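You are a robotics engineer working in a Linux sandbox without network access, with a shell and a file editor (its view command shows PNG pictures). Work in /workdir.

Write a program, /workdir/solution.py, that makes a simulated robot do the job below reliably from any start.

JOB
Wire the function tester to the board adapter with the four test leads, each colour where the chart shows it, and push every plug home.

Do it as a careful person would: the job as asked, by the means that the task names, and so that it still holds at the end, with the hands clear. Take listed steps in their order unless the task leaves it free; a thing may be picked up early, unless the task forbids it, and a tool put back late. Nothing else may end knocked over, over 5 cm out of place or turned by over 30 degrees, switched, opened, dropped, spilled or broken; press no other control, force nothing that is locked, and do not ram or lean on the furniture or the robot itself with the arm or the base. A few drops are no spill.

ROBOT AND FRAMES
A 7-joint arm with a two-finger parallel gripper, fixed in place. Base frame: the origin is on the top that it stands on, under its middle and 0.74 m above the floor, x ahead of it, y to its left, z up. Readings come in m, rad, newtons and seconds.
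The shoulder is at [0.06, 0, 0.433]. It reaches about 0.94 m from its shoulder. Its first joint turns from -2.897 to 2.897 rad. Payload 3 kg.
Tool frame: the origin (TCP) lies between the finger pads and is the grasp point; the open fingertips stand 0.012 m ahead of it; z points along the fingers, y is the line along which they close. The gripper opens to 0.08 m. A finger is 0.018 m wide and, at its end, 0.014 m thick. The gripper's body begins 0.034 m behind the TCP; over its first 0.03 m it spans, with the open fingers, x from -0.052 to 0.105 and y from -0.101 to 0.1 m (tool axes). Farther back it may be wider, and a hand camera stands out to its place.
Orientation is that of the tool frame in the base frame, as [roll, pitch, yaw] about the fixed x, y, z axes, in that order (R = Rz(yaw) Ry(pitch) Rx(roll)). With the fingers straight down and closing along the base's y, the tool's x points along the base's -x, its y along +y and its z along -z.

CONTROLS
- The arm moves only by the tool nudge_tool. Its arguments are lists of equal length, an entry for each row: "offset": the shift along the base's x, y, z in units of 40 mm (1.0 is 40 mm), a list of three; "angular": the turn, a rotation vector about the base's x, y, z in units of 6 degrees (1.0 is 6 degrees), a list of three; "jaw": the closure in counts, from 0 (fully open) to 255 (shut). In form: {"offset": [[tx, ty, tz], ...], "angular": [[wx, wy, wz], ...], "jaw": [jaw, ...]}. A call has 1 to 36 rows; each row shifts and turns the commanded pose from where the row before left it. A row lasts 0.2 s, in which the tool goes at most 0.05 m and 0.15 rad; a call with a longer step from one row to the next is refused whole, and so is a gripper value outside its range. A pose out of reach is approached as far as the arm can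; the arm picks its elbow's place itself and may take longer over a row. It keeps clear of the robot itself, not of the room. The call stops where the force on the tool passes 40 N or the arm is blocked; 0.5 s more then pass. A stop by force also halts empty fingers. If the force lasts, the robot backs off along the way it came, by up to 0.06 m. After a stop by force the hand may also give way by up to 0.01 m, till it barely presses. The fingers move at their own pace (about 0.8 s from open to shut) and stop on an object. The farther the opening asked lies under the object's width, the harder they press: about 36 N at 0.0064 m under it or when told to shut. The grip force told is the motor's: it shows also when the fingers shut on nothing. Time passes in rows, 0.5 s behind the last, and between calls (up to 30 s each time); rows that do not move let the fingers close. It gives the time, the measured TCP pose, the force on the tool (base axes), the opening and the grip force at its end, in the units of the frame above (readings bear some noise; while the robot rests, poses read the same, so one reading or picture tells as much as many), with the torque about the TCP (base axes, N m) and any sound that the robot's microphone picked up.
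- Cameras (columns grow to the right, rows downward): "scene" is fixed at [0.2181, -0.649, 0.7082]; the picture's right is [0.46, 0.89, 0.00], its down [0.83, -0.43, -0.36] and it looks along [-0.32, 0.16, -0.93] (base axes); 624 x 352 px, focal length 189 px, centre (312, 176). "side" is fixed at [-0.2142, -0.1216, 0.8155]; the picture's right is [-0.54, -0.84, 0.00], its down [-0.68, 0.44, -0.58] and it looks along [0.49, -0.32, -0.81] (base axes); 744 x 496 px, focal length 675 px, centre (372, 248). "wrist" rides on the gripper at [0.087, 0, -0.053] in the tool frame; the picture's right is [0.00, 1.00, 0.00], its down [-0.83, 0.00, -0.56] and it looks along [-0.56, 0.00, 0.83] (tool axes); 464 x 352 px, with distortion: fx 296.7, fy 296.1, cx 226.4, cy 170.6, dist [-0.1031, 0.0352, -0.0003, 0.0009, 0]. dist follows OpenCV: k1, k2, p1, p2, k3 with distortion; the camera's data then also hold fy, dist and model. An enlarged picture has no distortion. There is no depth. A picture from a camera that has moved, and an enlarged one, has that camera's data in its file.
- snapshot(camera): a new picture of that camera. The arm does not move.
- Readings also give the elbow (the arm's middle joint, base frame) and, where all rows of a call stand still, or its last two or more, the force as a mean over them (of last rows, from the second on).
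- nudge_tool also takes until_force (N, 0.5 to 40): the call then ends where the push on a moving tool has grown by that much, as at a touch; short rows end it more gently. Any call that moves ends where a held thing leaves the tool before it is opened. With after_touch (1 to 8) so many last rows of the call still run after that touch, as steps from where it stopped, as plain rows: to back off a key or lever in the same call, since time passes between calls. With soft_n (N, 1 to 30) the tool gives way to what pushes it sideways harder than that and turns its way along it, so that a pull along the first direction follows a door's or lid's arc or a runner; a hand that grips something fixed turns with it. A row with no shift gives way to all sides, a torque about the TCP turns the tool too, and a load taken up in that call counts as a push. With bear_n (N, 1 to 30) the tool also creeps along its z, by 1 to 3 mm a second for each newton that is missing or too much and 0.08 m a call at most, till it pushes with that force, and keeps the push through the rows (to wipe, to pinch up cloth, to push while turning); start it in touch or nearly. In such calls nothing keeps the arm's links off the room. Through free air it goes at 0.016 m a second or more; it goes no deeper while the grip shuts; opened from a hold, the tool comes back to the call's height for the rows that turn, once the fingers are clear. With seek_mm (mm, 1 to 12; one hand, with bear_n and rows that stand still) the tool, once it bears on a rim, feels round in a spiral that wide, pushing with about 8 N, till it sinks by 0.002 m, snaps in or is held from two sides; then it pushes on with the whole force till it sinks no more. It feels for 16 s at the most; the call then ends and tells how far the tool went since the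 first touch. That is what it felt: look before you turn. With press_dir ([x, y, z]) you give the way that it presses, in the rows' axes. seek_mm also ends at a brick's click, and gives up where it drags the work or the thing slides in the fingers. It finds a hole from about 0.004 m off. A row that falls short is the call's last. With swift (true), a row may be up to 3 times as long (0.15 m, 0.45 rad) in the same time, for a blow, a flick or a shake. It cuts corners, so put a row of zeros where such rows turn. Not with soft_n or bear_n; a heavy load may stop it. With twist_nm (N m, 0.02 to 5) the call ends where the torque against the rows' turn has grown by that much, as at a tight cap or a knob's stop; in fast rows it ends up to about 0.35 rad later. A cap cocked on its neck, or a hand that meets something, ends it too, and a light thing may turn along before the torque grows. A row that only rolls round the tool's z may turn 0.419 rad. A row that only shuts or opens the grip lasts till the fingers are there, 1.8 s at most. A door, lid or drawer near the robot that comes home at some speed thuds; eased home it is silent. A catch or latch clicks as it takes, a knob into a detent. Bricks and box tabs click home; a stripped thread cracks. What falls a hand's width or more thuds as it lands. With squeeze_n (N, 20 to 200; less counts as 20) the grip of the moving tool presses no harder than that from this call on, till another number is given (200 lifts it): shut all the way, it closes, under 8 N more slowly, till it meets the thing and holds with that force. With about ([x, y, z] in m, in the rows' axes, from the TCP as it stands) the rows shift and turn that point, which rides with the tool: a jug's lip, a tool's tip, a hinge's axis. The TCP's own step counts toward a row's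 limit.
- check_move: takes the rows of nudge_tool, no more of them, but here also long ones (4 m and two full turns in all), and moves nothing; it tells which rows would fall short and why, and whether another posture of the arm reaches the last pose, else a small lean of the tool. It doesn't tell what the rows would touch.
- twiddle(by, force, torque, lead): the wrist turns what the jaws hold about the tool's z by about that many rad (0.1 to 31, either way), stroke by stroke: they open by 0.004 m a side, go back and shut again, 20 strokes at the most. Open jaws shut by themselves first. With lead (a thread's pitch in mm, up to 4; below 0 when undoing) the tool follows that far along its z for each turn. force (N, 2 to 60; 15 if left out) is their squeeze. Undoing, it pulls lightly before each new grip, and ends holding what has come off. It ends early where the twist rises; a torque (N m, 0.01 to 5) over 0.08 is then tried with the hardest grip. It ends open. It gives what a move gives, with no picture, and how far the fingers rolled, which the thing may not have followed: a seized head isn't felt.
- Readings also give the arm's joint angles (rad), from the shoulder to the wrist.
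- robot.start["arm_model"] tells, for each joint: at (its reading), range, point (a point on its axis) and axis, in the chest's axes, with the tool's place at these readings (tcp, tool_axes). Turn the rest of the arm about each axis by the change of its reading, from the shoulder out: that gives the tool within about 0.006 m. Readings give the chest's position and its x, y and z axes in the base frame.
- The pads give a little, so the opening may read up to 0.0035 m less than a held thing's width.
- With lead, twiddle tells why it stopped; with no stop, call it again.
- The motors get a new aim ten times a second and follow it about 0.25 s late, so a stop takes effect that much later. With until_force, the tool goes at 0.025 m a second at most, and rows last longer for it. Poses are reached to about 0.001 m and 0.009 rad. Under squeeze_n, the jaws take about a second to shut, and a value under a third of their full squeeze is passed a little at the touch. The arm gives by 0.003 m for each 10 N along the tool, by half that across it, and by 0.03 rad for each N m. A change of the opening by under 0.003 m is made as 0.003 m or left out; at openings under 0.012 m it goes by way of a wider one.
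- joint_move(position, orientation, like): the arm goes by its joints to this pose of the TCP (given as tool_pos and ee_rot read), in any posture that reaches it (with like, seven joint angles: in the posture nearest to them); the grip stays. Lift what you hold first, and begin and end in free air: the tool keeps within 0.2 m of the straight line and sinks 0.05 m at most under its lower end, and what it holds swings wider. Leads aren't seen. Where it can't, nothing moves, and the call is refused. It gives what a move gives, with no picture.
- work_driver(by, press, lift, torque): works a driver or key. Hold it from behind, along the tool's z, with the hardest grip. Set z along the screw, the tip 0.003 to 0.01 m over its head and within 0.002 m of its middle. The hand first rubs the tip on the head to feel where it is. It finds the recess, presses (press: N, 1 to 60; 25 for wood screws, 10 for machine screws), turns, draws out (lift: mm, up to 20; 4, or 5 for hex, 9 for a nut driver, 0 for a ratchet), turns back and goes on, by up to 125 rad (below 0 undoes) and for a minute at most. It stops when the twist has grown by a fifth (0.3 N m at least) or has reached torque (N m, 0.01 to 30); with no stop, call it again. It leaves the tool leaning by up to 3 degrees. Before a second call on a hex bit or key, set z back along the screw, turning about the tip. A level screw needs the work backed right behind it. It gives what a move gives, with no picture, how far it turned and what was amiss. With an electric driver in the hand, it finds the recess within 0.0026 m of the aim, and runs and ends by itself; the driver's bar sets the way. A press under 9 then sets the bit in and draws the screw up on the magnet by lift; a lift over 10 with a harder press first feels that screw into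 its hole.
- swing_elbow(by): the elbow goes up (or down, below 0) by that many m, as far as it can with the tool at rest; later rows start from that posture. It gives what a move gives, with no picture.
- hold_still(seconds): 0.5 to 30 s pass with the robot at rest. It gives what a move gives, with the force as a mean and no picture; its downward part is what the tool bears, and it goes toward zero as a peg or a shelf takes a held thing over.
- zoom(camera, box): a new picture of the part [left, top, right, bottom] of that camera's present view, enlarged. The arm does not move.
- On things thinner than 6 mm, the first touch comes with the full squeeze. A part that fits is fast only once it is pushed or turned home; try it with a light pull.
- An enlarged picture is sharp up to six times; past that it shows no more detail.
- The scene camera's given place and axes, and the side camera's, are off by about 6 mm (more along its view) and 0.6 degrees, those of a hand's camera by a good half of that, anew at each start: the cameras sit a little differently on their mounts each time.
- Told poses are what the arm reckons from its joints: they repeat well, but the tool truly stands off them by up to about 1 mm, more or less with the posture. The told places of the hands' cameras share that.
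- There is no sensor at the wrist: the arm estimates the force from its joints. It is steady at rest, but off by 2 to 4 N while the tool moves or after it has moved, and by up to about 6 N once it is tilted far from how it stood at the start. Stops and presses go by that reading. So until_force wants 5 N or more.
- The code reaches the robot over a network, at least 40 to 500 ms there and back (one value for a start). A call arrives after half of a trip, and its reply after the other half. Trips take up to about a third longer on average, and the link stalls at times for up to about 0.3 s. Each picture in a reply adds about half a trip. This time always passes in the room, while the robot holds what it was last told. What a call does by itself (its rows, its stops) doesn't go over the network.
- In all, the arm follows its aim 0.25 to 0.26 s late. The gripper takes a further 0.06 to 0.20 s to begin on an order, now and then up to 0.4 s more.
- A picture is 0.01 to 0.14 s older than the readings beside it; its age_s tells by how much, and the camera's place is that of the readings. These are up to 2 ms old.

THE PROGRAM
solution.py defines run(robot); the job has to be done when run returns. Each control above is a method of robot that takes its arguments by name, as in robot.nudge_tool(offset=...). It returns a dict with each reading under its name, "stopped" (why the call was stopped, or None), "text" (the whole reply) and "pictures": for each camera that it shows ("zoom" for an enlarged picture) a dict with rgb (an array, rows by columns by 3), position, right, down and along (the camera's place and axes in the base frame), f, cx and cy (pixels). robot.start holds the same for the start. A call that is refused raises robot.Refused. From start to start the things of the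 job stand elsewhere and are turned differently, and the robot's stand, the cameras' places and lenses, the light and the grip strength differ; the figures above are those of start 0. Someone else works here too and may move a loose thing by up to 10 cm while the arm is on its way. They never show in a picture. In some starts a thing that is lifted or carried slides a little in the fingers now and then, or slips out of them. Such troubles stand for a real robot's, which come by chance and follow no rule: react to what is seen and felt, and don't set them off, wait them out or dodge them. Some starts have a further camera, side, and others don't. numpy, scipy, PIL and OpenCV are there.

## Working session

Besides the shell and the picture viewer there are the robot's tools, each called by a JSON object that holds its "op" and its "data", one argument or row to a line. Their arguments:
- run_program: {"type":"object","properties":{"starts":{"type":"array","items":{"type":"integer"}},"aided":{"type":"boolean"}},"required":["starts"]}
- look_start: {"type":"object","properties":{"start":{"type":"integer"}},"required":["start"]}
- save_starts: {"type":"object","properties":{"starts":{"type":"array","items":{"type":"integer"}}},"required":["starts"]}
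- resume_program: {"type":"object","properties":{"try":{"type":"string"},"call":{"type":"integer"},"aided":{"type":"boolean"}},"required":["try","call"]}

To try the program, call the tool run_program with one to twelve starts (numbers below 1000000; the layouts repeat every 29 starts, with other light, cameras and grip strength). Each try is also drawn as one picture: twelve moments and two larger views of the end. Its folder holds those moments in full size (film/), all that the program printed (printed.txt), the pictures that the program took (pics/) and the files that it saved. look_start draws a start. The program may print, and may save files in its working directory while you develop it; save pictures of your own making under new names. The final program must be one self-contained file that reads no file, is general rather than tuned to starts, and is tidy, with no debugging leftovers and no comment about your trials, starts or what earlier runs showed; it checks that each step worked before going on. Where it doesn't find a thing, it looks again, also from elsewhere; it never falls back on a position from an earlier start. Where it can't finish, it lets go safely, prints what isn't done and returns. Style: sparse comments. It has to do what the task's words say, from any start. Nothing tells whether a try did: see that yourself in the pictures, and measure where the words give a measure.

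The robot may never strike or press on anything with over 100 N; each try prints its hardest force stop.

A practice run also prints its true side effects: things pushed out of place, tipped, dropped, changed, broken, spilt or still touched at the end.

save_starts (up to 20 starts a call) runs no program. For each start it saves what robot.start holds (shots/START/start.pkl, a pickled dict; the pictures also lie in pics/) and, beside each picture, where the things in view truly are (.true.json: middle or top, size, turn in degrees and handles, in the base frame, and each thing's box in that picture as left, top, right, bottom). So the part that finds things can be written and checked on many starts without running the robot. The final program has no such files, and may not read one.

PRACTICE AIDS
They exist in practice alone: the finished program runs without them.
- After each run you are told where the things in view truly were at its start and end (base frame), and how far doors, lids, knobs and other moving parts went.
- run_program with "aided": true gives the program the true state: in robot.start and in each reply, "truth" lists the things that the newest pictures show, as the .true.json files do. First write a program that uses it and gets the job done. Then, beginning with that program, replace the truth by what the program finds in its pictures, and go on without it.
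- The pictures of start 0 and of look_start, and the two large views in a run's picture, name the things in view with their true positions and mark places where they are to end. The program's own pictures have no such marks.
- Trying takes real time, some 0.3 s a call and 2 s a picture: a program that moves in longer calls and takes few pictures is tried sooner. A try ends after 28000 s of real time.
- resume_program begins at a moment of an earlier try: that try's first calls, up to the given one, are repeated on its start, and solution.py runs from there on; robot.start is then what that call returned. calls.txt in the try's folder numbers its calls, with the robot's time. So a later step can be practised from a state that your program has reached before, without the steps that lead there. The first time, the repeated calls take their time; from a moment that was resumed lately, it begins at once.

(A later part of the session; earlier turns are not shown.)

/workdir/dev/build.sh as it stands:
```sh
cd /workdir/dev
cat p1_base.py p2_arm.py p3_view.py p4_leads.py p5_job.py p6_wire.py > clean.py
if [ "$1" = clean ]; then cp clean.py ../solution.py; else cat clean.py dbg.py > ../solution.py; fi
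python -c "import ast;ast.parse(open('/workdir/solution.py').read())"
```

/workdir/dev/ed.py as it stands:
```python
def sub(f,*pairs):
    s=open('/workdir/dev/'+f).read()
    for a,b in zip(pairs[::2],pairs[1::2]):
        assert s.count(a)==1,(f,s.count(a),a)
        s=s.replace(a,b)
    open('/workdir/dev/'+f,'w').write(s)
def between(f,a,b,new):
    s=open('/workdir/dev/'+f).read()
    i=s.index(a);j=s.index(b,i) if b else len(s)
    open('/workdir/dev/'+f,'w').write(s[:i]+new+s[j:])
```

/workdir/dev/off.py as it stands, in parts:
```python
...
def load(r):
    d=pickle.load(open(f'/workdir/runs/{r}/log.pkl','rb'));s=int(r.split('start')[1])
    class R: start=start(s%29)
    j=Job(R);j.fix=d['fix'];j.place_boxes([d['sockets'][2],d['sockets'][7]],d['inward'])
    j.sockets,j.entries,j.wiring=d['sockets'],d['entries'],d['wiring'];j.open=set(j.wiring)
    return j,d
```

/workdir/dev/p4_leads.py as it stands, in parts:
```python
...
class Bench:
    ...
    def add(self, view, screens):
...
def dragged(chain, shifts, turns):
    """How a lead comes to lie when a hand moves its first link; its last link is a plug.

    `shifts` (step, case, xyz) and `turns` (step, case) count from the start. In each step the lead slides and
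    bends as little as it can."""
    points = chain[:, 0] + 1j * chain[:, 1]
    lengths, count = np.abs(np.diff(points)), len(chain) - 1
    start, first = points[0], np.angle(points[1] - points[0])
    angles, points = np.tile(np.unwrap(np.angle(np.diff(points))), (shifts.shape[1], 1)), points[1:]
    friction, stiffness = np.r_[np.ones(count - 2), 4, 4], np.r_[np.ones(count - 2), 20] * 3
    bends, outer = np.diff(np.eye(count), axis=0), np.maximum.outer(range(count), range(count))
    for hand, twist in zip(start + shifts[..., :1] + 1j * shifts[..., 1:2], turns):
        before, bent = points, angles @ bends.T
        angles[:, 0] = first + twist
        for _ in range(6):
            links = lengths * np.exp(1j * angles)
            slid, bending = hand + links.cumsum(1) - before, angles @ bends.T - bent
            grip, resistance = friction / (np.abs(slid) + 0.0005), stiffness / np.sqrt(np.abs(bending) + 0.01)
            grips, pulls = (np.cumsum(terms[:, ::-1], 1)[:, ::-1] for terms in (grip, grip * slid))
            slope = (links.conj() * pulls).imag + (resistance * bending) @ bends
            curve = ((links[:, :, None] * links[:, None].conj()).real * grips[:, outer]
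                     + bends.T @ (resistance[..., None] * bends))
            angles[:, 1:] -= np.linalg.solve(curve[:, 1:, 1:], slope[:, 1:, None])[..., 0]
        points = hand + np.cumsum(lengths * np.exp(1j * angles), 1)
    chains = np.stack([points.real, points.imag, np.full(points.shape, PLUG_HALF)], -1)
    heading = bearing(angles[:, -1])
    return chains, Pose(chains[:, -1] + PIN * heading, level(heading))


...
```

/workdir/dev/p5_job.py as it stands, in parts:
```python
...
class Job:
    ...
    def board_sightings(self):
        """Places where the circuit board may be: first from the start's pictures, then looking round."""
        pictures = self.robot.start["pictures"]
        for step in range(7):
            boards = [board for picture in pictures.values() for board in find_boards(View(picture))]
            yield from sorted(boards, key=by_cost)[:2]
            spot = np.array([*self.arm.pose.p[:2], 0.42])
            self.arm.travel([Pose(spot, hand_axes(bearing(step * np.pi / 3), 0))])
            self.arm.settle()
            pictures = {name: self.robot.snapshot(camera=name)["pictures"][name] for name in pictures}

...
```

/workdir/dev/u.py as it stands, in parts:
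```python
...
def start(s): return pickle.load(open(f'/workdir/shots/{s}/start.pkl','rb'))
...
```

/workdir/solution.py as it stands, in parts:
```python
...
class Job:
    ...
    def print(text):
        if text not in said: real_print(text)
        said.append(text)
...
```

```bash
cd /workdir/dev; python - <<'EOF'
from ed import *
sub('p5_job.py',"first from the start's pictures, then looking round","first from the pictures at hand, then looking round")
sub('p4_leads.py','''`shifts` (step, case, xyz) and `turns` (step, case) count from the start. In each step the lead slides and
    bends as little as it can.''','''`shifts` (step, case, xyz) and `turns` (step, case) count from the first pose. In each step the lead slides and
    bends as little as it can.''')
EOF
sh build.sh clean; cd ..; python - <<'EOF'
import ast,re,collections
src=open('solution.py').read();t=ast.parse(src)
words=collections.Counter(re.findall(r'[A-Za-z_]\w*',src))
defs=set()
for n in ast.walk(t):
    if isinstance(n,(ast.FunctionDef,ast.ClassDef)): defs.add(n.name)
    if isinstance(n,ast.Name) and isinstance(n.ctx,ast.Store): defs.add(n.id)
    if isinstance(n,ast.Attribute) and isinstance(n.ctx,ast.Store): defs.add(n.attr)
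    if isinstance(n,(ast.Import,ast.ImportFrom)): defs|={(a.asname or a.name) for a in n.names}
print('once:',[d for d in defs if words[d]<2])
for f in ast.walk(t):
    if isinstance(f,ast.FunctionDef):
        st={n.id for n in ast.walk(f) if isinstance(n,ast.Name) and isinstance(n.ctx,ast.Store)}|{a.arg for a in f.args.args}
        ld={n.id for n in ast.walk(f) if isinstance(n,ast.Name) and isinstance(n.ctx,ast.Load)}
        if st-ld-{'_','self'}: print(f.name,st-ld-{'_','self'})
loads={n.attr for n in ast.walk(t) if isinstance(n,ast.Attribute) and isinstance(n.ctx,ast.Load)}
print('attrs never read:',{n.attr for n in ast.walk(t) if isinstance(n,ast.Attribute) and isinstance(n.ctx,ast.Store)}-loads)
print('lines',src.count('\n'),'max',max(map(len,src.split('\n'))))
print([l for l in src.split('\n') if re.search(r'open\(|pickle|truth|imwrite|imread|print\(|trial|debug',l)])
EOF
tail -22 solution.py; grep -n -B2 "^# -----" solution.py | head -30; md5sum solution.py
```

```text
once: []
attrs never read: set()
lines 1552 max 120
['                print(f"Trying again: {setback}.")', '            print("Not done: no lead is plugged in.")', '            print(f"Not done: {\', \'.join(missing)}.")', '            print("Done: all plugs are home.")', '        print(f"Stopping: {reason}.")']
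            fewest = min(fewest, len(self.open))

    def report(self):
        missing = [f"{colour} in {SOCKET_NAMES[socket]}" for socket, colour in sorted(self.wiring.items())
                   if not self.is_home(socket)]
        if not self.wiring:
            print("Not done: no lead is plugged in.")
        elif missing:
            print(f"Not done: {', '.join(missing)}.")
        else:
            print("Done: all plugs are home.")


def run(robot):
    job = Job(robot)
    try:
        job.wire()
    except Exception as reason:
        print(f"Stopping: {reason}.")
        with suppress(robot.Refused):
            job.let_go()
    job.report()
135-
136-
137:# ---------------------------------------------------------------- arm
--
342-
343-
344:# ---------------------------------------------------------------- pictures
--
744-    marks = np.linspace(0, run[-1], max(2, round(run[-1] / step) + 1))
745-    return np.stack([np.interp(marks, run, column) for column in points.T], 1)
746:# ---------------------------------------------------------------- the job
02f2996bf1f1c0be781cc55cd5b69792  solution.py
```

```bash
cd /workdir/dev; python - <<'EOF'
from ed import *
s=open('p4_leads.py').read().rstrip('\n')+'\n\n\n';open('p4_leads.py','w').write(s)
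sub('p6_wire.py','''        else:
            print("Done: all plugs are home.")
''','''        elif self.unchecked or self.unpressed:
            print("Not done: the plugs are in, but not all were checked.")
        else:
            print("Done: all plugs are home.")
''')
EOF
sh build.sh clean; cd ..; grep -n -B3 "^# -----.*the job" solution.py; python - <<'EOF'
import re
s=open('/workdir/solution.py').read()
print([m.group(0)[:60] for m in re.finditer(r'[^\n]\n\n?(?:def |class |@)[^\n]*',s) if not m.group(0).split('\n')[0].endswith(('s',')'))or '\n\n' in m.group(0)][:10], len(re.findall(r'\n\n\n\n',s)), len(re.findall(r' +\n',s)))
EOF
md5sum solution.py
```

```text
745-    return np.stack([np.interp(marks, run, column) for column in points.T], 1)
746-
747-
748:# ---------------------------------------------------------------- the job
['s\n\nclass View:'] 0 0
7df8f649ae11ba720bb248a49f67b07d  solution.py
```

{"op": "run_program", "data": {
  "starts": [290,292,293,302,304,307,308,309,311,314,316,318]
}}

```text
start 290: the program ran to its end; ended at 939 s after 570 calls; force stops 0; side effects: none; picture: runs/038_start290/film.png
truly, at the start (base frame, m): red test lead middle [0.2, -0.493, 0.003]; red test plug middle [0.263, -0.357, 0.007], turned -46.0 degrees; red test plug middle [0.34, -0.437, 0.007], turned -46.0 degrees; black test lead middle [0.054, -0.325, 0.003]; black test plug middle [0.099, -0.183, 0.007], turned -40.0 degrees; black test plug middle [0.186, -0.251, 0.007], turned -40.0 degrees; yellow test lead middle [0.401, -0.623, 0.003]; yellow test plug middle [0.478, -0.495, 0.007], turned -53.0 degrees; yellow test plug middle [0.545, -0.582, 0.007], turned -53.0 degrees; blue test lead middle [0.094, -0.366, 0.004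]; blue test plug middle [0.149, -0.232, 0.007], turned -42.0 degrees; blue test plug middle [0.234, -0.303, 0.007], turned -40.0 degrees
truly, at the end (base frame, m): red test lead middle [0.251, -0.374, 0.014]; red test plug middle [0.222, -0.181, 0.036], turned -45.0 degrees; red test plug middle [0.441, -0.4, 0.036], turned -45.0 degrees; black test lead middle [0.3, -0.408, 0.019]; black test plug middle [0.251, -0.209, 0.036], turned -45.0 degrees; black test plug middle [0.498, -0.456, 0.036], turned -45.0 degrees; yellow test lead middle [0.302, -0.424, 0.019]; yellow test plug middle [0.413, -0.371, 0.036], turned -45.0 degrees; yellow test plug middle [0.307, -0.266, 0.036], turned -45.0 degrees; blue test lead middle [0.342, -0.476, 0.015]; blue test plug middle [0.335, -0.294, 0.036], turned -45.0 degrees; blue test plug middle [0.526, -0.485, 0.036], turned -45.0 degrees; wiring chart middle [0.526, -0.148, 0.133], turned -43.0 degrees
Done: all plugs are home.

start 292: the program ran to its end; ended at 825 s after 564 calls; force stops 0; side effects: none; picture: runs/038_start292/film.png
truly, at the start (base frame, m): red test lead middle [0.614, -0.242, 0.003]; red test plug middle [0.535, -0.096, 0.007], turned 17.0 degrees; red test plug middle [0.636, -0.116, 0.007], turned 19.0 degrees; black test lead middle [0.266, -0.194, 0.003]; black test plug middle [0.206, -0.056, 0.007], turned 2.0 degrees; black test plug middle [0.316, -0.053, 0.007], turned 2.0 degrees; yellow test lead middle [0.739, -0.124, 0.003]; yellow test plug middle [0.754, 0.026, 0.007], turned -26.0 degrees; yellow test plug middle [0.851, -0.025, 0.007], turned -28.0 degrees; blue test lead middle [0.475, -0.177, 0.003]; blue test plug middle [0.377, -0.063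, 0.007], turned 19.0 degrees; blue test plug middle [0.481, -0.027, 0.007], turned 19.0 degrees
truly, at the end (base frame, m): red test lead middle [0.446, -0.086, 0.015]; red test plug middle [0.285, 0.029, 0.036], turned 0.0 degrees; red test plug middle [0.595, 0.029, 0.036], turned 0.0 degrees; black test lead middle [0.502, -0.077, 0.019]; black test plug middle [0.325, 0.029, 0.036], turned 0.0 degrees; black test plug middle [0.675, 0.029, 0.036], turned 0.0 degrees; yellow test lead middle [0.478, -0.108, 0.017]; yellow test plug middle [0.405, 0.029, 0.036], turned 0.0 degrees; yellow test plug middle [0.555, 0.029, 0.036], turned 0.0 degrees; blue test lead middle [0.577, -0.095, 0.014]; blue test plug middle [0.445, 0.029, 0.036], turned 0.0 degrees; blue test plug middle [0.715, 0.029, 0.036], turned 0.0 degrees; wiring chart middle [0.495, 0.267, 0.133], turned 1.0 degrees
Done: all plugs are home.

start 293: the program ran to its end; ended at 767 s after 515 calls; force stops 0; side effects: none; picture: runs/038_start293/film.png
truly, at the start (base frame, m): red test lead middle [0.281, -0.622, 0.004]; red test plug middle [0.283, -0.465, 0.007], turned -19.0 degrees; red test plug middle [0.379, -0.517, 0.007], turned -23.0 degrees; black test lead middle [0.087, -0.419, 0.004]; black test plug middle [0.144, -0.28, 0.007], turned -44.0 degrees; black test plug middle [0.224, -0.356, 0.007], turned -44.0 degrees; yellow test lead middle [0.386, -0.679, 0.004]; yellow test plug middle [0.445, -0.541, 0.007], turned -44.0 degrees; yellow test plug middle [0.524, -0.618, 0.007], turned -45.0 degrees; blue test lead middle [0.169, -0.448, 0.003]; blue test plug middle [0.207, -0.303, 0.007], turned -36.0 degrees; blue test plug middle [0.296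, -0.367, 0.007], turned -36.0 degrees
truly, at the end (base frame, m): red test lead middle [0.262, -0.375, 0.021]; red test plug middle [0.441, -0.4, 0.036], turned -45.0 degrees; red test plug middle [0.222, -0.181, 0.036], turned -45.0 degrees; black test lead middle [0.3, -0.408, 0.017]; black test plug middle [0.251, -0.209, 0.036], turned -45.0 degrees; black test plug middle [0.498, -0.456, 0.036], turned -45.0 degrees; yellow test lead middle [0.265, -0.365, 0.022]; yellow test plug middle [0.413, -0.372, 0.036], turned -45.0 degrees; yellow test plug middle [0.307, -0.266, 0.036], turned -45.0 degrees; blue test lead middle [0.337, -0.463, 0.013]; blue test plug middle [0.335, -0.294, 0.036], turned -45.0 degrees; blue test plug middle [0.526, -0.485, 0.036], turned -45.0 degrees; wiring chart middle [0.556, -0.173, 0.133], turned -45.0 degrees
Done: all plugs are home.

start 302: the program ran to its end; ended at 651 s after 465 calls; force stops 0; side effects: none; picture: runs/038_start302/film.png
truly, at the start (base frame, m): red test lead middle [0.23, -0.598, 0.003]; red test plug middle [0.251, -0.45, 0.007], turned -30.0 degrees; red test plug middle [0.347, -0.504, 0.007], turned -30.0 degrees; black test lead middle [0.081, -0.355, 0.004]; black test plug middle [0.089, -0.205, 0.007], turned -30.0 degrees; black test plug middle [0.192, -0.251, 0.007], turned -24.0 degrees; yellow test lead middle [0.368, -0.671, 0.003]; yellow test plug middle [0.446, -0.542, 0.007], turned -52.0 degrees; yellow test plug middle [0.513, -0.629, 0.007], turned -52.0 degrees; blue test lead middle [0.04, -0.354, 0.004]; blue test plug middle [0.13, -0.236, 0.007], turned -57.0 degrees; blue test plug middle [0.188, -0.325, 0.007], turned -58.0 degrees
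truly, at the end (base frame, m): red test lead middle [0.263, -0.379, 0.015]; red test plug middle [0.222, -0.181, 0.036], turned -45.0 degrees; red test plug middle [0.441, -0.4, 0.036], turned -45.0 degrees; black test lead middle [0.3, -0.401, 0.02]; black test plug middle [0.498, -0.456, 0.036], turned -45.0 degrees; black test plug middle [0.251, -0.209, 0.036], turned -45.0 degrees; yellow test lead middle [0.292, -0.434, 0.019]; yellow test plug middle [0.307, -0.265, 0.036], turned -45.0 degrees; yellow test plug middle [0.413, -0.372, 0.036], turned -45.0 degrees; blue test lead middle [0.333, -0.451, 0.023]; blue test plug middle [0.526, -0.485, 0.036], turned -45.0 degrees; blue test plug middle [0.336, -0.294, 0.036], turned -45.0 degrees; wiring chart middle [0.547, -0.16, 0.133], turned -45.0 degrees
Done: all plugs are home.

start 304: the program ran to its end; ended at 971 s after 526 calls; force stops 0; side effects: none; picture: runs/038_start304/film.png
truly, at the start (base frame, m): red test lead middle [0.306, -0.263, 0.003]; red test plug middle [0.18, -0.345, 0.007], turned 102.0 degrees; red test plug middle [0.158, -0.238, 0.007], turned 101.0 degrees; black test lead middle [0.264, -0.613, 0.003]; black test plug middle [0.167, -0.728, 0.007], turned 118.0 degrees; black test plug middle [0.115, -0.631, 0.007], turned 118.0 degrees; yellow test lead middle [0.244, -0.208, 0.004]; yellow test plug middle [0.1, -0.167, 0.007], turned 53.0 degrees; yellow test plug middle [0.167, -0.079, 0.007], turned 52.0 degrees; blue test lead middle [0.311, -0.466, 0.003]; blue test plug middle [0.193, -0.559, 0.007], turned 107.0 degrees; blue test plug middle [0.161, -0.454, 0.007], turned 107.0 degrees
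truly, at the end (base frame, m): red test lead middle [0.175, -0.442, 0.012]; red test plug middle [0.07, -0.615, 0.036], turned 90.0 degrees; red test plug middle [0.07, -0.305, 0.036], turned 90.0 degrees; black test lead middle [0.167, -0.403, 0.02]; black test plug middle [0.07, -0.225, 0.036], turned 90.0 degrees; black test plug middle [0.07, -0.575, 0.036], turned 90.0 degrees; yellow test lead middle [0.183, -0.407, 0.019]; yellow test plug middle [0.07, -0.495, 0.036], turned 90.0 degrees; yellow test plug middle [0.071, -0.345, 0.036], turned 90.0 degrees; blue test lead middle [0.189, -0.333, 0.014]; blue test plug middle [0.07, -0.455, 0.036], turned 90.0 degrees; blue test plug middle [0.072, -0.185, 0.036], turned 89.0 degrees; wiring chart middle [-0.169, -0.395, 0.133], turned 89.0 degrees
Done: all plugs are home.

start 307: the program ran to its end; ended at 924 s after 593 calls; force stops 0; side effects: none; picture: runs/038_start307/film.png
truly, at the start (base frame, m): red test lead middle [0.284, -0.237, 0.003]; red test plug middle [0.178, -0.339, 0.007], turned 108.0 degrees; red test plug middle [0.131, -0.239, 0.007], turned 112.0 degrees; black test lead middle [0.195, -0.7, 0.003]; black test plug middle [0.086, -0.803, 0.007], turned 112.0 degrees; black test plug middle [0.045, -0.701, 0.007], turned 112.0 degrees; yellow test lead middle [0.356, -0.184, 0.004]; yellow test plug middle [0.215, -0.185, 0.009], turned 65.0 degrees; yellow test plug middle [0.24, -0.077, 0.007], turned 64.0 degrees; blue test lead middle [0.272, -0.544, 0.003]; blue test plug middle [0.128, -0.587, 0.007], turned 85.0 degrees; blue test plug middle [0.137, -0.477, 0.007], turned 85.0 degrees; wiring chart middle [-0.162, -0.379, 0.133], turned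 90.0 degrees
truly, at the end (base frame, m): red test lead middle [0.185, -0.463, 0.015]; red test plug middle [0.07, -0.615, 0.036], turned 90.0 degrees; red test plug middle [0.071, -0.305, 0.036], turned 90.0 degrees; black test lead middle [0.17, -0.4, 0.024]; black test plug middle [0.07, -0.225, 0.036], turned 90.0 degrees; black test plug middle [0.071, -0.575, 0.036], turned 91.0 degrees; yellow test lead middle [0.206, -0.411, 0.013]; yellow test plug middle [0.07, -0.495, 0.036], turned 90.0 degrees; yellow test plug middle [0.07, -0.345, 0.036], turned 90.0 degrees; blue test lead middle [0.195, -0.32, 0.016]; blue test plug middle [0.07, -0.455, 0.036], turned 90.0 degrees; blue test plug middle [0.07, -0.185, 0.036], turned 90.0 degrees; wiring chart middle [-0.162, -0.379, 0.133], turned 90.0 degrees
Done: all plugs are home.

start 308: the program ran to its end; ended at 800 s after 512 calls; force stops 0; side effects: none; picture: runs/038_start308/film.png
truly, at the start (base frame, m): red test lead middle [0.169, -0.475, 0.005]; red test plug middle [0.247, -0.347, 0.007], turned -50.0 degrees; red test plug middle [0.304, -0.423, 0.007], turned -48.0 degrees; black test lead middle [0.016, -0.333, 0.003]; black test plug middle [0.077, -0.196, 0.007], turned -45.0 degrees; black test plug middle [0.154, -0.274, 0.007], turned -45.0 degrees; yellow test lead middle [0.21, -0.623, 0.001]; yellow test plug middle [0.332, -0.536, 0.007], turned -76.0 degrees; yellow test plug middle [0.359, -0.642, 0.007], turned -76.0 degrees; blue test lead middle [0.225, -0.441, 0.003]; blue test plug middle [0.316, -0.322, 0.007], turned -61.0 degrees; blue test plug middle [0.374, -0.418, 0.007], turned -53.0 degrees; wiring chart middle [0.56, -0.188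, 0.133], turned -46.0 degrees
truly, at the end (base frame, m): red test lead middle [0.264, -0.378, 0.016]; red test plug middle [0.222, -0.181, 0.036], turned -45.0 degrees; red test plug middle [0.442, -0.4, 0.036], turned -45.0 degrees; black test lead middle [0.297, -0.404, 0.018]; black test plug middle [0.251, -0.209, 0.036], turned -45.0 degrees; black test plug middle [0.498, -0.456, 0.036], turned -45.0 degrees; yellow test lead middle [0.259, -0.411, 0.017]; yellow test plug middle [0.307, -0.266, 0.036], turned -45.0 degrees; yellow test plug middle [0.413, -0.372, 0.036], turned -45.0 degrees; blue test lead middle [0.345, -0.476, 0.013]; blue test plug middle [0.336, -0.294, 0.036], turned -45.0 degrees; blue test plug middle [0.526, -0.485, 0.036], turned -45.0 degrees; wiring chart middle [0.56, -0.188, 0.133], turned -46.0 degrees
Done: all plugs are home.

start 309: the program ran to its end; ended at 744 s after 511 calls; force stops 0; side effects: none; picture: runs/038_start309/film.png
truly, at the start (base frame, m): red test lead middle [0.23, -0.586, 0.003]; red test plug middle [0.281, -0.444, 0.007], turned -41.0 degrees; red test plug middle [0.364, -0.517, 0.007], turned -41.0 degrees; black test lead middle [0.127, -0.344, 0.003]; black test plug middle [0.097, -0.197, 0.007], turned -10.0 degrees; black test plug middle [0.205, -0.216, 0.007], turned -10.0 degrees; yellow test lead middle [0.382, -0.634, 0.003]; yellow test plug middle [0.487, -0.527, 0.007], turned -66.0 degrees; yellow test plug middle [0.532, -0.627, 0.007], turned -66.0 degrees; blue test lead middle [0.205, -0.455, 0.004]; blue test plug middle [0.247, -0.311, 0.007], turned -42.0 degrees; blue test plug middle [0.329, -0.384, 0.007], turned -41.0 degrees
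truly, at the end (base frame, m): red test lead middle [0.256, -0.377, 0.015]; red test plug middle [0.222, -0.181, 0.036], turned -45.0 degrees; red test plug middle [0.441, -0.4, 0.036], turned -45.0 degrees; black test lead middle [0.3, -0.409, 0.021]; black test plug middle [0.251, -0.209, 0.036], turned -45.0 degrees; black test plug middle [0.498, -0.456, 0.036], turned -45.0 degrees; yellow test lead middle [0.289, -0.408, 0.019]; yellow test plug middle [0.413, -0.372, 0.036], turned -45.0 degrees; yellow test plug middle [0.307, -0.265, 0.036], turned -45.0 degrees; blue test lead middle [0.342, -0.471, 0.015]; blue test plug middle [0.335, -0.294, 0.036], turned -45.0 degrees; blue test plug middle [0.526, -0.485, 0.036], turned -45.0 degrees; wiring chart middle [0.558, -0.191, 0.133], turned -44.0 degrees
Done: all plugs are home.

start 311: the program ran to its end; ended at 963 s after 628 calls; force stops 0; side effects: none; picture: runs/038_start311/film.png
truly, at the start (base frame, m): red test lead middle [0.105, -0.433, 0.005]; red test plug middle [0.236, -0.36, 0.007], turned -84.0 degrees; red test plug middle [0.252, -0.476, 0.007], turned -85.0 degrees; black test lead middle [0.193, -0.414, 0.004]; black test plug middle [0.182, -0.265, 0.007], turned -16.0 degrees; black test plug middle [0.287, -0.297, 0.007], turned -18.0 degrees; yellow test lead middle [0.283, -0.665, 0.002]; yellow test plug middle [0.326, -0.521, 0.007], turned -38.0 degrees; yellow test plug middle [0.413, -0.588, 0.007], turned -38.0 degrees; blue test lead middle [0.161, -0.45, 0.005]; blue test plug middle [0.206, -0.307, 0.007], turned -41.0 degrees; blue test plug middle [0.294, -0.379, 0.007], turned -39.0 degrees
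truly, at the end (base frame, m): red test lead middle [0.246, -0.369, 0.019]; red test plug middle [0.222, -0.181, 0.036], turned -45.0 degrees; red test plug middle [0.441, -0.4, 0.036], turned -45.0 degrees; black test lead middle [0.309, -0.396, 0.02]; black test plug middle [0.251, -0.209, 0.036], turned 135.0 degrees; black test plug middle [0.498, -0.456, 0.036], turned 135.0 degrees; yellow test lead middle [0.276, -0.409, 0.016]; yellow test plug middle [0.413, -0.372, 0.036], turned -45.0 degrees; yellow test plug middle [0.307, -0.266, 0.036], turned -45.0 degrees; blue test lead middle [0.333, -0.455, 0.019]; blue test plug middle [0.526, -0.485, 0.036], turned -45.0 degrees; blue test plug middle [0.335, -0.294, 0.036], turned 135.0 degrees; wiring chart middle [0.534, -0.151, 0.133], turned -45.0 degrees
Trying again: the cable was not caught.
Trying again: the cable was not caught.
Trying again: the cable was not caught.
Trying again: the cable was not caught.
Done: all plugs are home.

start 314: the program ran to its end; ended at 745 s after 512 calls; force stops 0; side effects: none; picture: runs/038_start314/film.png
truly, at the start (base frame, m): red test lead middle [0.203, -0.446, 0.004]; red test plug middle [0.281, -0.302, 0.007], turned -52.0 degrees; red test plug middle [0.333, -0.407, 0.007], turned -40.0 degrees; black test lead middle [0.087, -0.34, 0.003]; black test plug middle [0.054, -0.193, 0.007], turned -8.0 degrees; black test plug middle [0.163, -0.209, 0.007], turned -8.0 degrees; yellow test lead middle [0.237, -0.638, 0.002]; yellow test plug middle [0.312, -0.508, 0.007], turned -51.0 degrees; yellow test plug middle [0.381, -0.593, 0.007], turned -51.0 degrees; blue test lead middle [0.17, -0.469, 0.003]; blue test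 plug middle [0.183, -0.32, 0.007], turned -29.0 degrees; blue test plug middle [0.275, -0.364, 0.007], turned -25.0 degrees; wiring chart middle [0.547, -0.16, 0.133], turned -45.0 degrees
truly, at the end (base frame, m): red test lead middle [0.251, -0.374, 0.014]; red test plug middle [0.223, -0.181, 0.036], turned -44.0 degrees; red test plug middle [0.442, -0.4, 0.036], turned -45.0 degrees; black test lead middle [0.3, -0.409, 0.02]; black test plug middle [0.251, -0.209, 0.036], turned -45.0 degrees; black test plug middle [0.498, -0.456, 0.036], turned -45.0 degrees; yellow test lead middle [0.26, -0.411, 0.014]; yellow test plug middle [0.307, -0.265, 0.036], turned -45.0 degrees; yellow test plug middle [0.413, -0.372, 0.036], turned -45.0 degrees; blue test lead middle [0.371, -0.469, 0.029]; blue test plug middle [0.526, -0.485, 0.036], turned -45.0 degrees; blue test plug middle [0.335, -0.294, 0.036], turned -45.0 degrees; wiring chart middle [0.547, -0.16, 0.133], turned -45.0 degrees
Done: all plugs are home.

start 316: the program ran to its end; ended at 699 s after 484 calls; force stops 0; side effects: none; picture: runs/038_start316/film.png
truly, at the start (base frame, m): red test lead middle [0.315, -0.428, 0.004]; red test plug middle [0.172, -0.476, 0.007], turned 91.0 degrees; red test plug middle [0.177, -0.367, 0.007], turned 86.0 degrees; black test lead middle [0.261, -0.712, 0.003]; black test plug middle [0.114, -0.745, 0.007], turned 81.0 degrees; black test plug middle [0.13, -0.636, 0.007], turned 81.0 degrees; yellow test lead middle [0.254, -0.294, 0.003]; yellow test plug middle [0.105, -0.282, 0.007], turned 64.0 degrees; yellow test plug middle [0.153, -0.183, 0.007], turned 64.0 degrees; blue test lead middle [0.266, -0.472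, 0.003]; blue test plug middle [0.136, -0.547, 0.007], turned 99.0 degrees; blue test plug middle [0.12, -0.438, 0.007], turned 99.0 degrees; wiring chart middle [-0.161, -0.446, 0.133], turned 90.0 degrees
truly, at the end (base frame, m): red test lead middle [0.186, -0.462, 0.015]; red test plug middle [0.07, -0.615, 0.036], turned 90.0 degrees; red test plug middle [0.071, -0.305, 0.036], turned 90.0 degrees; black test lead middle [0.169, -0.403, 0.024]; black test plug middle [0.07, -0.225, 0.036], turned 90.0 degrees; black test plug middle [0.07, -0.575, 0.036], turned 90.0 degrees; yellow test lead middle [0.199, -0.39, 0.016]; yellow test plug middle [0.07, -0.495, 0.036], turned 90.0 degrees; yellow test plug middle [0.07, -0.345, 0.036], turned 90.0 degrees; blue test lead middle [0.193, -0.33, 0.014]; blue test plug middle [0.07, -0.455, 0.036], turned 90.0 degrees; blue test plug middle [0.071, -0.185, 0.036], turned 90.0 degrees; wiring chart middle [-0.161, -0.446, 0.133], turned 90.0 degrees
Done: all plugs are home.

start 318: the program ran to its end; ended at 874 s after 623 calls; force stops 0; side effects: none; picture: runs/038_start318/film.png
truly, at the start (base frame, m): red test lead middle [0.199, -0.503, 0.003]; red test plug middle [0.246, -0.358, 0.007], turned -44.0 degrees; red test plug middle [0.332, -0.434, 0.007], turned -42.0 degrees; black test lead middle [0.093, -0.325, 0.003]; black test plug middle [0.097, -0.175, 0.007], turned -23.0 degrees; black test plug middle [0.197, -0.217, 0.007], turned -27.0 degrees; yellow test lead middle [0.253, -0.677, 0.0]; yellow test plug middle [0.324, -0.544, 0.007], turned -49.0 degrees; yellow test plug middle [0.395, -0.628, 0.007], turned -49.0 degrees; blue test lead middle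 [0.194, -0.434, 0.004]; blue test plug middle [0.261, -0.276, 0.007], turned -33.0 degrees; blue test plug middle [0.304, -0.379, 0.007], turned -34.0 degrees
truly, at the end (base frame, m): red test lead middle [0.262, -0.378, 0.014]; red test plug middle [0.222, -0.181, 0.036], turned -45.0 degrees; red test plug middle [0.442, -0.4, 0.036], turned -45.0 degrees; black test lead middle [0.298, -0.402, 0.022]; black test plug middle [0.498, -0.456, 0.036], turned -45.0 degrees; black test plug middle [0.251, -0.209, 0.036], turned -45.0 degrees; yellow test lead middle [0.293, -0.433, 0.016]; yellow test plug middle [0.307, -0.266, 0.036], turned -45.0 degrees; yellow test plug middle [0.413, -0.372, 0.036], turned -45.0 degrees; blue test lead middle [0.337, -0.47, 0.015]; blue test plug middle [0.336, -0.294, 0.036], turned -45.0 degrees; blue test plug middle [0.526, -0.485, 0.036], turned -45.0 degrees; wiring chart middle [0.547, -0.16, 0.133], turned -45.0 degrees
Trying again: no way was found for the plug.
Trying again: no way was found for the plug.
Done: all plugs are home.
```

```bash
cd /workdir/runs; ls 038_start304; ls 038_start304/pics | tail -4; for r in 036_start188 036_start190 036_start197 035_start154 035_start161 035_start162 037_start182 037_start183 036_start201; do echo "$r: $(awk '/^> connect \(9/{f=1} f&&/heard/{print; exit}' $r/trace.txt | grep -o "^ *#[0-9]*\|heard[^]]*" | paste -sd' ') | $(grep depths $r/trace.txt | grep "9:" | tail -2 | paste -sd' ')"; done; awk '/^> connect \(9/{f=1} f&&/> enter/{g=1} g{print} g&&/let_go/{exit}' 036_start190/trace.txt | cut -c1-230;  awk '/^> press \(9/{g=1} g{print} g&&/let_go/{exit}' 036_start190/trace.txt | cut -c1-230; tail -30 038_start304/calls.txt | cut -c1-200
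```

```text
calls.txt
film
film.png
pics
printed.txt
solution.py
549_zoom.json
549_zoom.png
581_zoom.json
581_zoom.png
036_start188:        #156 heard: snap' |   depths {9: 14.2, 8: 14.6, 6: 14.4, 5: 14.4} set()   depths {9: 13.8, 8: 14.2, 6: 14.0, 5: 14.0} set()
036_start190:        #139 heard: snap' |   depths {9: 13.8, 6: 13.6, 8: 14.0, 5: 13.4} set()   depths {9: 13.6, 6: 13.6, 8: 14.0, 5: 13.4} set()
036_start197:        #148 heard: snap' |   depths {5: 13.8, 9: 14.2, 8: 14.2, 6: 14.0} set()   depths {5: 14.4, 9: 14.8, 8: 15.0, 6: 14.6} set()
035_start154:        #200 heard: snap' |   depths {5: 14.2, 9: 14.2, 6: 14.4, 8: 14.4} set()   depths {5: 13.6, 9: 13.8, 6: 13.6, 8: 13.8} set()
035_start161:        #103 heard: snap' |   depths {9: 13.6, 6: 13.6, 8: 13.8, 5: 13.6} set()   depths {9: 13.6, 6: 13.6, 8: 13.6, 5: 13.4} set()
035_start162:        #219 heard: snap' |   depths {9: 14.4, 6: 14.6, 5: 14.4, 8: 14.8} set()   depths {9: 13.6, 6: 13.6, 5: 13.6, 8: 13.8} set()
037_start182:        #76 heard: snap' |   depths {9: 13.6, 6: 13.6, 8: 13.8, 5: 13.4} set()   depths {9: 12.4, 6: 12.4, 8: 12.6, 5: 12.2} set()
037_start183:        #195 heard: snap', 'stopped in row 5: it sank and bears again, or is held from two sides; the commanded pose is now the measured one' |   depths {5: 13.4, 9: 13.6, 6: 13.6, 8: 13.8} set()   depths {5: 13.8, 9: 14.0, 6: 14.0, 8: 14.2} set()
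036_start201:        #330 heard: snap' |   depths {5: 13.8, 9: 14.0, 6: 14.0, 8: 14.2} set()   depths {5: 13.8, 9: 14.0, 6: 14.0, 8: 14.2} set()
  > enter 
       #136 t250 nudge {'until_force': 10} [ 106.8 -189.6   44.3] F [ 0.9 -0.6 -0.6] gap 12.2  
       #137 t252 nudge {'until_force': 8} [  97.1 -189.7   44.4] F [-0.2  0.6  0.4] gap 12.2  
       #138 t255 nudge {'until_force': 7} [  87.1 -189.6   44. ] F [-2.2  1.2 -2.2] gap 12.2 stopped in row 10: the force on the tool changed by as much as was ask 
       #139 t260 nudge {'until_force': 23.0} [  79.2 -189.4   44.5] F [ 1.   0.5 -0.9] gap 12.2 stopped in row 19: the force on the tool changed by as much as was ask ['heard: snap']
> let_go 
> press (9)
> let_go 
497 924.1 s joint_move
498 924.5 s check_move
499 925.9 s nudge_tool
500 928.2 s nudge_tool
501 929.6 s nudge_tool
502 932.0 s nudge_tool
503 933.2 s nudge_tool
504 935.4 s nudge_tool
505 936.4 s nudge_tool
506 938.1 s joint_move
507 938.5 s check_move
508 940.0 s nudge_tool
509 942.5 s nudge_tool
510 943.9 s nudge_tool
511 946.5 s nudge_tool
512 947.7 s nudge_tool
513 949.8 s nudge_tool
514 950.9 s nudge_tool
515 952.4 s joint_move
516 952.8 s check_move
517 954.3 s nudge_tool
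518 956.6 s nudge_tool
519 957.8 s nudge_tool
520 960.6 s nudge_tool
521 961.9 s nudge_tool
522 964.0 s nudge_tool
523 966.1 s nudge_tool
524 968.8 s joint_move
525 970.2 s hold_still
526 970.6 s zoom
```

```bash
cd /workdir/runs/038_start304; ls pics; python - <<'EOF'
import cv2
im=cv2.imread('pics/581_zoom.png');print(im.shape)
cv2.imwrite('/workdir/v/e304.png',cv2.resize(im,None,fx=1100/im.shape[1],fy=1100/im.shape[1],interpolation=cv2.INTER_CUBIC))
EOF
cat pics/581_zoom.json | head -c 600
```

```text
000_scene.json
000_scene.png
000_side.json
000_side.png
000_wrist.json
000_wrist.png
003_zoom.json
003_zoom.png
008_zoom.json
008_zoom.png
012_zoom.json
012_zoom.png
016_zoom.json
016_zoom.png
020_zoom.json
020_zoom.png
025_zoom.json
025_zoom.png
029_zoom.json
029_zoom.png
033_zoom.json
033_zoom.png
036_zoom.json
036_zoom.png
040_zoom.json
040_zoom.png
044_zoom.json
044_zoom.png
047_zoom.json
047_zoom.png
053_zoom.json
053_zoom.png
057_zoom.json
057_zoom.png
061_zoom.json
061_zoom.png
065_zoom.json
065_zoom.png
086_zoom.json
086_zoom.png
089_zoom.json
089_zoom.png
093_zoom.json
093_zoom.png
097_zoom.json
097_zoom.png
116_zoom.json
116_zoom.png
120_zoom.json
120_zoom.png
123_zoom.json
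123_zoom.png
127_zoom.json
127_zoom.png
145_zoom.json
145_zoom.png
148_zoom.json
148_zoom.png
152_zoom.json
152_zoom.png
155_zoom.json
155_zoom.png
160_zoom.json
160_zoom.png
172_zoom.json
172_zoom.png
190_zoom.json
190_zoom.png
193_zoom.json
193_zoom.png
197_zoom.json
197_zoom.png
200_zoom.json
200_zoom.png
204_zoom.json
204_zoom.png
216_zoom.json
216_zoom.png
232_zoom.json
232_zoom.png
235_zoom.json
235_zoom.png
238_zoom.json
238_zoom.png
241_zoom.json
241_zoom.png
245_zoom.json
245_zoom.png
250_zoom.json
250_zoom.png
262_zoom.json
262_zoom.png
277_zoom.json
277_zoom.png
280_zoom.json
280_zoom.png
284_zoom.json
284_zoom.png
287_zoom.json
287_zoom.png
290_zoom.json
290_zoom.png
295_zoom.json
295_zoom.png
307_zoom.json
307_zoom.png
323_zoom.json
323_zoom.png
326_zoom.json
326_zoom.png
329_zoom.json
329_zoom.png
332_zoom.json
332_zoom.png
337_zoom.json
337_zoom.png
349_zoom.json
349_zoom.png
364_zoom.json
364_zoom.png
367_zoom.json
367_zoom.png
370_zoom.json
370_zoom.png
374_zoom.json
374_zoom.png
378_zoom.json
378_zoom.png
392_zoom.json
392_zoom.png
408_zoom.json
408_zoom.png
411_zoom.json
411_zoom.png
415_zoom.json
415_zoom.png
418_zoom.json
418_zoom.png
422_zoom.json
422_zoom.png
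443_zoom.json
443_zoom.png
458_zoom.json
458_zoom.png
461_zoom.json
461_zoom.png
464_zoom.json
464_zoom.png
467_zoom.json
467_zoom.png
471_zoom.json
471_zoom.png
485_zoom.json
485_zoom.png
503_zoom.json
503_zoom.png
507_zoom.json
507_zoom.png
549_zoom.json
549_zoom.png
581_zoom.json
581_zoom.png
(354, 464, 3)
{"position": [0.1126, -0.254, 0.2843], "right": [0.4772, -0.8788, -0.0004], "down": [-0.854, -0.4638, 0.2358], "along": [-0.2074, -0.1122, -0.9718], "f": 456.3, "cx": 233.1, "cy": 244.4, "age_s": 0.038}
```

View /workdir/v/e304.png

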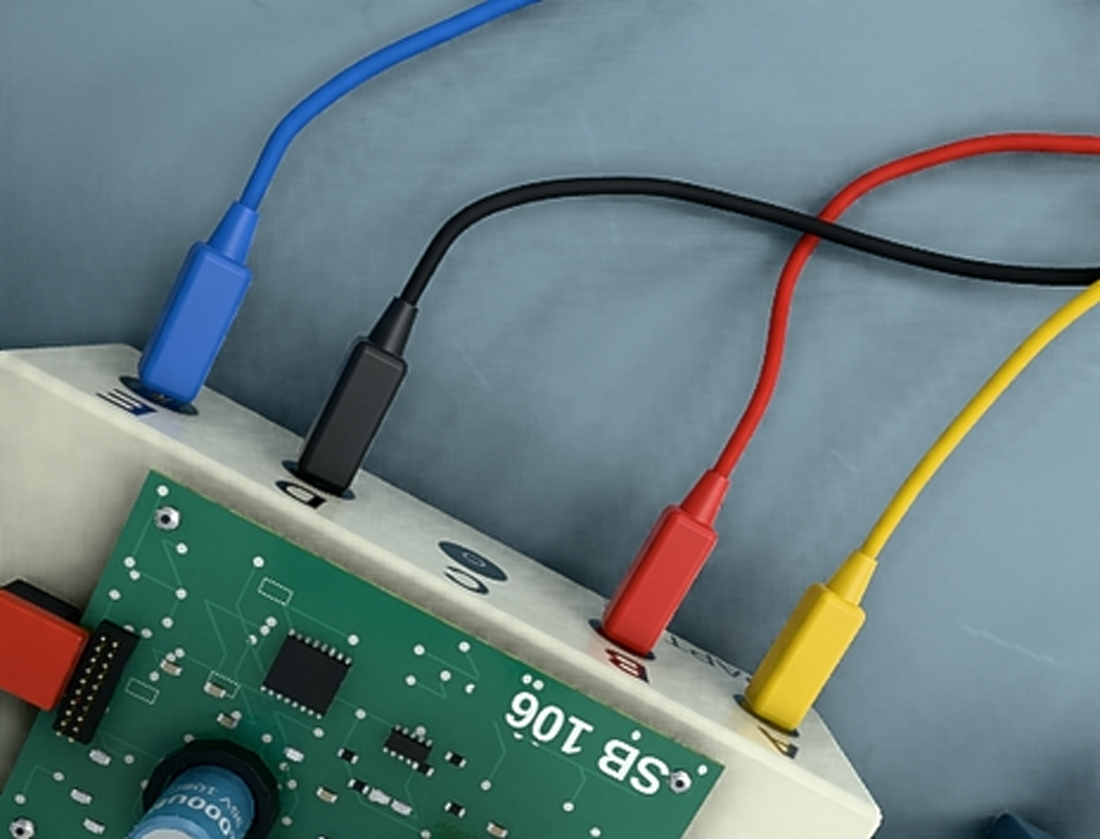

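```bash
cd /workdir/runs/038_start304; python - <<'EOF'
import json,glob,re
calls=[l.split() for l in open('calls.txt')]
z=[c for c in calls if c[-1]=='zoom']
for f,c in zip(sorted(glob.glob('pics/*zoom.json')),z):
    d=json.load(open(f))
    if d['position'][2]<0.3 and int(c[0])>30: print(f[5:8],c[0],c[1],d['position'],round(d['f']),end=' | ')
EOF
cat ../../dev/resume.sh
```

```text
040 31 61.6 [0.2325, -0.6322, 0.1813] 419 | 044 34 66.1 [0.2514, -0.4821, 0.1826] 420 | 065 50 96.0 [0.1659, -0.4535, 0.2469] 533 | 097 75 150.4 [0.1657, -0.4533, 0.2461] 530 | 127 100 203.3 [0.1672, -0.451, 0.2465] 530 | 155 125 248.3 [0.1654, -0.4537, 0.2465] 533 | 160 129 255.3 [0.2639, -0.4254, 0.1178] 481 | 172 140 273.5 [0.2555, -0.286, 0.1597] 575 | 200 165 319.2 [0.1928, -0.5463, 0.2465] 530 | 204 169 327.0 [0.2355, -0.4537, 0.1173] 479 | 216 180 344.5 [0.2558, -0.4556, 0.1602] 577 | 241 203 387.0 [0.2312, -0.2424, 0.2265] 533 | 245 206 392.8 [0.1363, -0.3049, 0.2463] 530 | 250 211 405.1 [0.2351, -0.2951, 0.1172] 479 | 262 222 421.5 [0.2558, -0.3048, 0.1596] 575 | 287 245 468.4 [0.2729, -0.2193, 0.2264] 533 | 290 248 474.7 [0.122, -0.6267, 0.2462] 530 | 295 253 483.1 [0.2102, -0.5845, 0.1169] 479 | 307 264 500.2 [0.2554, -0.5755, 0.1599] 572 | 332 288 540.8 [0.2098, -0.3575, 0.2464] 533 | 337 292 548.5 [0.3086, -0.3662, 0.1173] 479 | 349 304 568.5 [0.2559, -0.6152, 0.1598] 575 | 374 327 610.1 [0.1707, -0.7245, 0.2469] 533 | 378 331 616.5 [0.2616, -0.6822, 0.1176] 481 | 392 345 638.4 [0.2557, -0.2759, 0.1603] 575 | 418 369 684.1 [0.2366, -0.2496, 0.2414] 530 | 422 373 695.4 [0.2127, -0.3072, 0.1168] 478 | 443 393 729.4 [0.2553, -0.495, 0.1601] 575 | 467 416 771.7 [0.2974, -0.2401, 0.2465] 530 | 471 420 780.9 [0.2878, -0.3386, 0.1171] 479 | 485 433 803.2 [0.2554, -0.3456, 0.1599] 575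 | 503 450 844.5 [0.1142, -0.5354, 0.2848] 456 | 507 454 850.4 [0.1124, -0.2539, 0.2844] 456 | 549 495 919.2 [0.1147, -0.5355, 0.2849] 456 | 581 526 970.6 [0.1126, -0.254, 0.2843] 456 | # resume.sh START RUN: dev build that starts with all plugs taken to be in their sockets
cd /workdir/dev; sh build.sh
python - "$1" "$2" <<'P'
import sys,pickle,numpy as np
s=pickle.load(open(f'/workdir/shots/{sys.argv[1]}/start.pkl','rb'))
d=pickle.load(open(f'/workdir/runs/{sys.argv[2]}/log.pkl','rb'))
m={k:np.array(v).tolist() if not isinstance(v,str) else v for k,v in s['arm_model'].items()}
open('/workdir/solution.py','a').write(f'''

_dev = run
def run(robot):
    st = dict(robot.hold_still(seconds=0.5))
    st['arm_model'] = {m!r}
    st['chest position'] = {np.array(s['chest position']).tolist()!r}
    st['pictures'] = {{n: robot.snapshot(camera=n)['pictures'][n] for n in ('scene', 'wrist')}}
    class R:
        Refused = robot.Refused; start = st
        def __getattr__(self, n): return getattr(robot, n)
    ps = Job.plan_sockets
    def find_boxes(j):
        j.fix = np.array({d['fix'].tolist()}); j.sockets = np.array({d['sockets'].tolist()}); j.entries = np.array({d['entries'].tolist()})
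        j.place_boxes([j.sockets[2], j.sockets[7]], np.array({d['inward'].tolist()})); j.wiring = {d['wiring']!r}; j.open = set(j.wiring)
    def plan_sockets(self):
        ps(self); self.depths = {{s: PIN for s in self.wiring}}; self.open = set(); self.unchecked = {{0, 1}}
    Job.plan_sockets = plan_sockets; Job.find_boxes = find_boxes; Job.study_chart = lambda j: 0
    _dev(R())
''')
P
```

```bash
cd /workdir; sed -n '140,153p' runs/038_start304/calls.txt; cp solution.py dev/final_038.py; cat > solution.py <<'EOF'
def run(robot):
    print(robot.start["text"][:900])
    print([(t["name"], t["middle"]) for t in robot.snapshot(camera="wrist").get("truth", []) if "blue" in t["name"]])
EOF
```

```text
140 273.5 s zoom
141 275.4 s joint_move
142 276.9 s joint_move
143 278.2 s joint_move
144 278.9 s check_move
145 281.5 s nudge_tool
146 283.0 s nudge_tool
147 285.5 s nudge_tool
148 286.8 s nudge_tool
149 290.8 s nudge_tool
150 293.0 s nudge_tool
151 295.1 s nudge_tool
152 296.9 s nudge_tool
153 298.7 s joint_move
```

{"op": "resume_program", "data": {
  "try": "038_start304",
  "call": 149,
  "aided": true
}}

```text
start 304: the program crashed; ended at 292 s after 1 calls; force stops 0; side effects: rig blue lead b is still touched; picture: runs/039_start304/film.png
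truly, at the start (base frame, m): red test lead middle [0.306, -0.263, 0.003]; red test plug middle [0.18, -0.345, 0.007], turned 102.0 degrees; red test plug middle [0.158, -0.238, 0.007], turned 101.0 degrees; black test lead middle [0.264, -0.613, 0.003]; black test plug middle [0.167, -0.728, 0.007], turned 118.0 degrees; black test plug middle [0.115, -0.631, 0.007], turned 118.0 degrees; yellow test lead middle [0.244, -0.208, 0.004]; yellow test plug middle [0.1, -0.167, 0.007], turned 53.0 degrees; yellow test plug middle [0.167, -0.079, 0.007], turned 52.0 degrees; blue test lead middle [0.311, -0.466, 0.003]; blue test plug middle [0.193, -0.559, 0.007], turned 107.0 degrees; blue test plug middle [0.161, -0.454, 0.007], turned 107.0 degrees
truly, at the end (base frame, m): red test lead middle [0.301, -0.301, 0.004]; red test plug middle [0.207, -0.354, 0.007], turned 87.0 degrees; red test plug middle [0.13, -0.305, 0.007], turned 95.0 degrees; black test lead middle [0.264, -0.613, 0.003]; black test plug middle [0.167, -0.728, 0.007], turned 118.0 degrees; black test plug middle [0.115, -0.631, 0.007], turned 118.0 degrees; yellow test lead middle [0.304, -0.261, 0.004]; yellow test plug middle [0.204, -0.145, 0.007], turned 27.0 degrees; yellow test plug middle [0.294, -0.121, 0.007], turned 24.0 degrees; blue test lead middle [0.224, -0.325, 0.011]; blue test plug middle [0.192, -0.55, 0.007], turned 158.0 degrees; blue test plug middle [0.072, -0.185, 0.035], turned 89.0 degrees; wiring chart middle [-0.169, -0.395, 0.133], turned 89.0 degrees
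time: 290.8
tool_pos: [0.0785, -0.1895, 0.0446]
ee_rot: [-2.683, 0.192, 0.089]
wrist_force: [-5.4, 0.1, 0.7]
mean force: [11.42, 2.34, 0.77]
ft_torque: [-0.12, 0.08, 0.25]
finger_gap: 0.012
grip_force: 45.0
joint angles: [-0.222, 0.827, -0.635, 2.759, 1.269, 0.628, 0.927]
elbow: [0.32, -0.1091, 0.598]
joints allow a turn about the tool's z of: [0.175, -2.269]
the tool went since the first touch: [-0.0116, -0.0002, 0.0]
chest position: [-0.0002, 0.0001, 0.4329]
chest axes: [[1.0, -0.0001, 0.0], [0.0001, 1.0, 0.0], [0.0, 0.0, 1.0]]
heard: snap
stopped in row 5: it sank and bears again, or is held from two sides; the commanded pose is now the measured one
Traceback (most recent call last):
  File "solution.py", line 3, in run
    print([(t["name"], t["middle"]) for t in robot.snapshot(camera="wrist").get("truth", []) if "blue" in t["name"]])
                       ~^^^^^^^^^^
KeyError: 'middle'
```

```bash
cd /workdir; cat > solution.py <<'EOF'
def run(robot):
    r = robot.nudge_tool(offset=[[-0.025, 0, 0]] * 18, angular=[[0, 0, 0]] * 18, jaw=[255] * 18, until_force=18)
    print(r["tool_pos"], r["wrist_force"], r["stopped"])
    robot.nudge_tool(offset=[[0, 0, 0]], angular=[[0, 0, 0]], jaw=[190])
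    robot.snapshot(camera="wrist")
EOF
cd runs; python - <<'EOF'
import glob,re,numpy as np,collections
G=collections.defaultdict(list)
for f in sorted(glob.glob('03[3-7]_start*/trace.txt')):
    T=open(f).read();L=T.split('\n');how={};s=None
    D=[eval(re.search(r'depths (\{[^}]*\})',l)[1]) for l in L if 'depths' in l]
    if len(D)<4 or any(len(x)!=4 for x in D[-4:]): continue
    for l in L:
        m=re.match(r'> connect \((\d)',l)
        if m: s=int(m[1]);how[s]='none'
        if l.startswith('> press'): s=None
        if s is not None and 'heard: snap' in l:
            u=re.search(r"until_force': ([\d.]+)",l)
            how[s]='seek' if 'seek' in l else 'soft' if u and float(u[1])<=10 else 'push23' if u and float(u[1])<=23 else 'push32'
    for a,b in ((D[-4],D[-2]),(D[-3],D[-1])):
        if set(a)!=set(b): continue
        d={k:b[k]-a[k] for k in a};base=sorted(d.values())[1]
        for k in d: G[how[k]].append(d[k]-base)
for k,v in G.items(): v=np.array(v);print(k,len(v),'gain at final press: mean %.2f'%v.mean(),'>0.5:',(v>.5).sum(),'>0.9:',(v>.9).sum(),'max %.1f'%v.max())
EOF
```

```text
push23 331 gain at final press: mean 0.02 >0.5: 4 >0.9: 1 max 1.2
seek 132 gain at final press: mean 0.02 >0.5: 0 >0.9: 0 max 0.4
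none 12 gain at final press: mean 0.83 >0.5: 3 >0.9: 3 max 6.0
push32 5 gain at final press: mean 0.08 >0.5: 0 >0.9: 0 max 0.2
```

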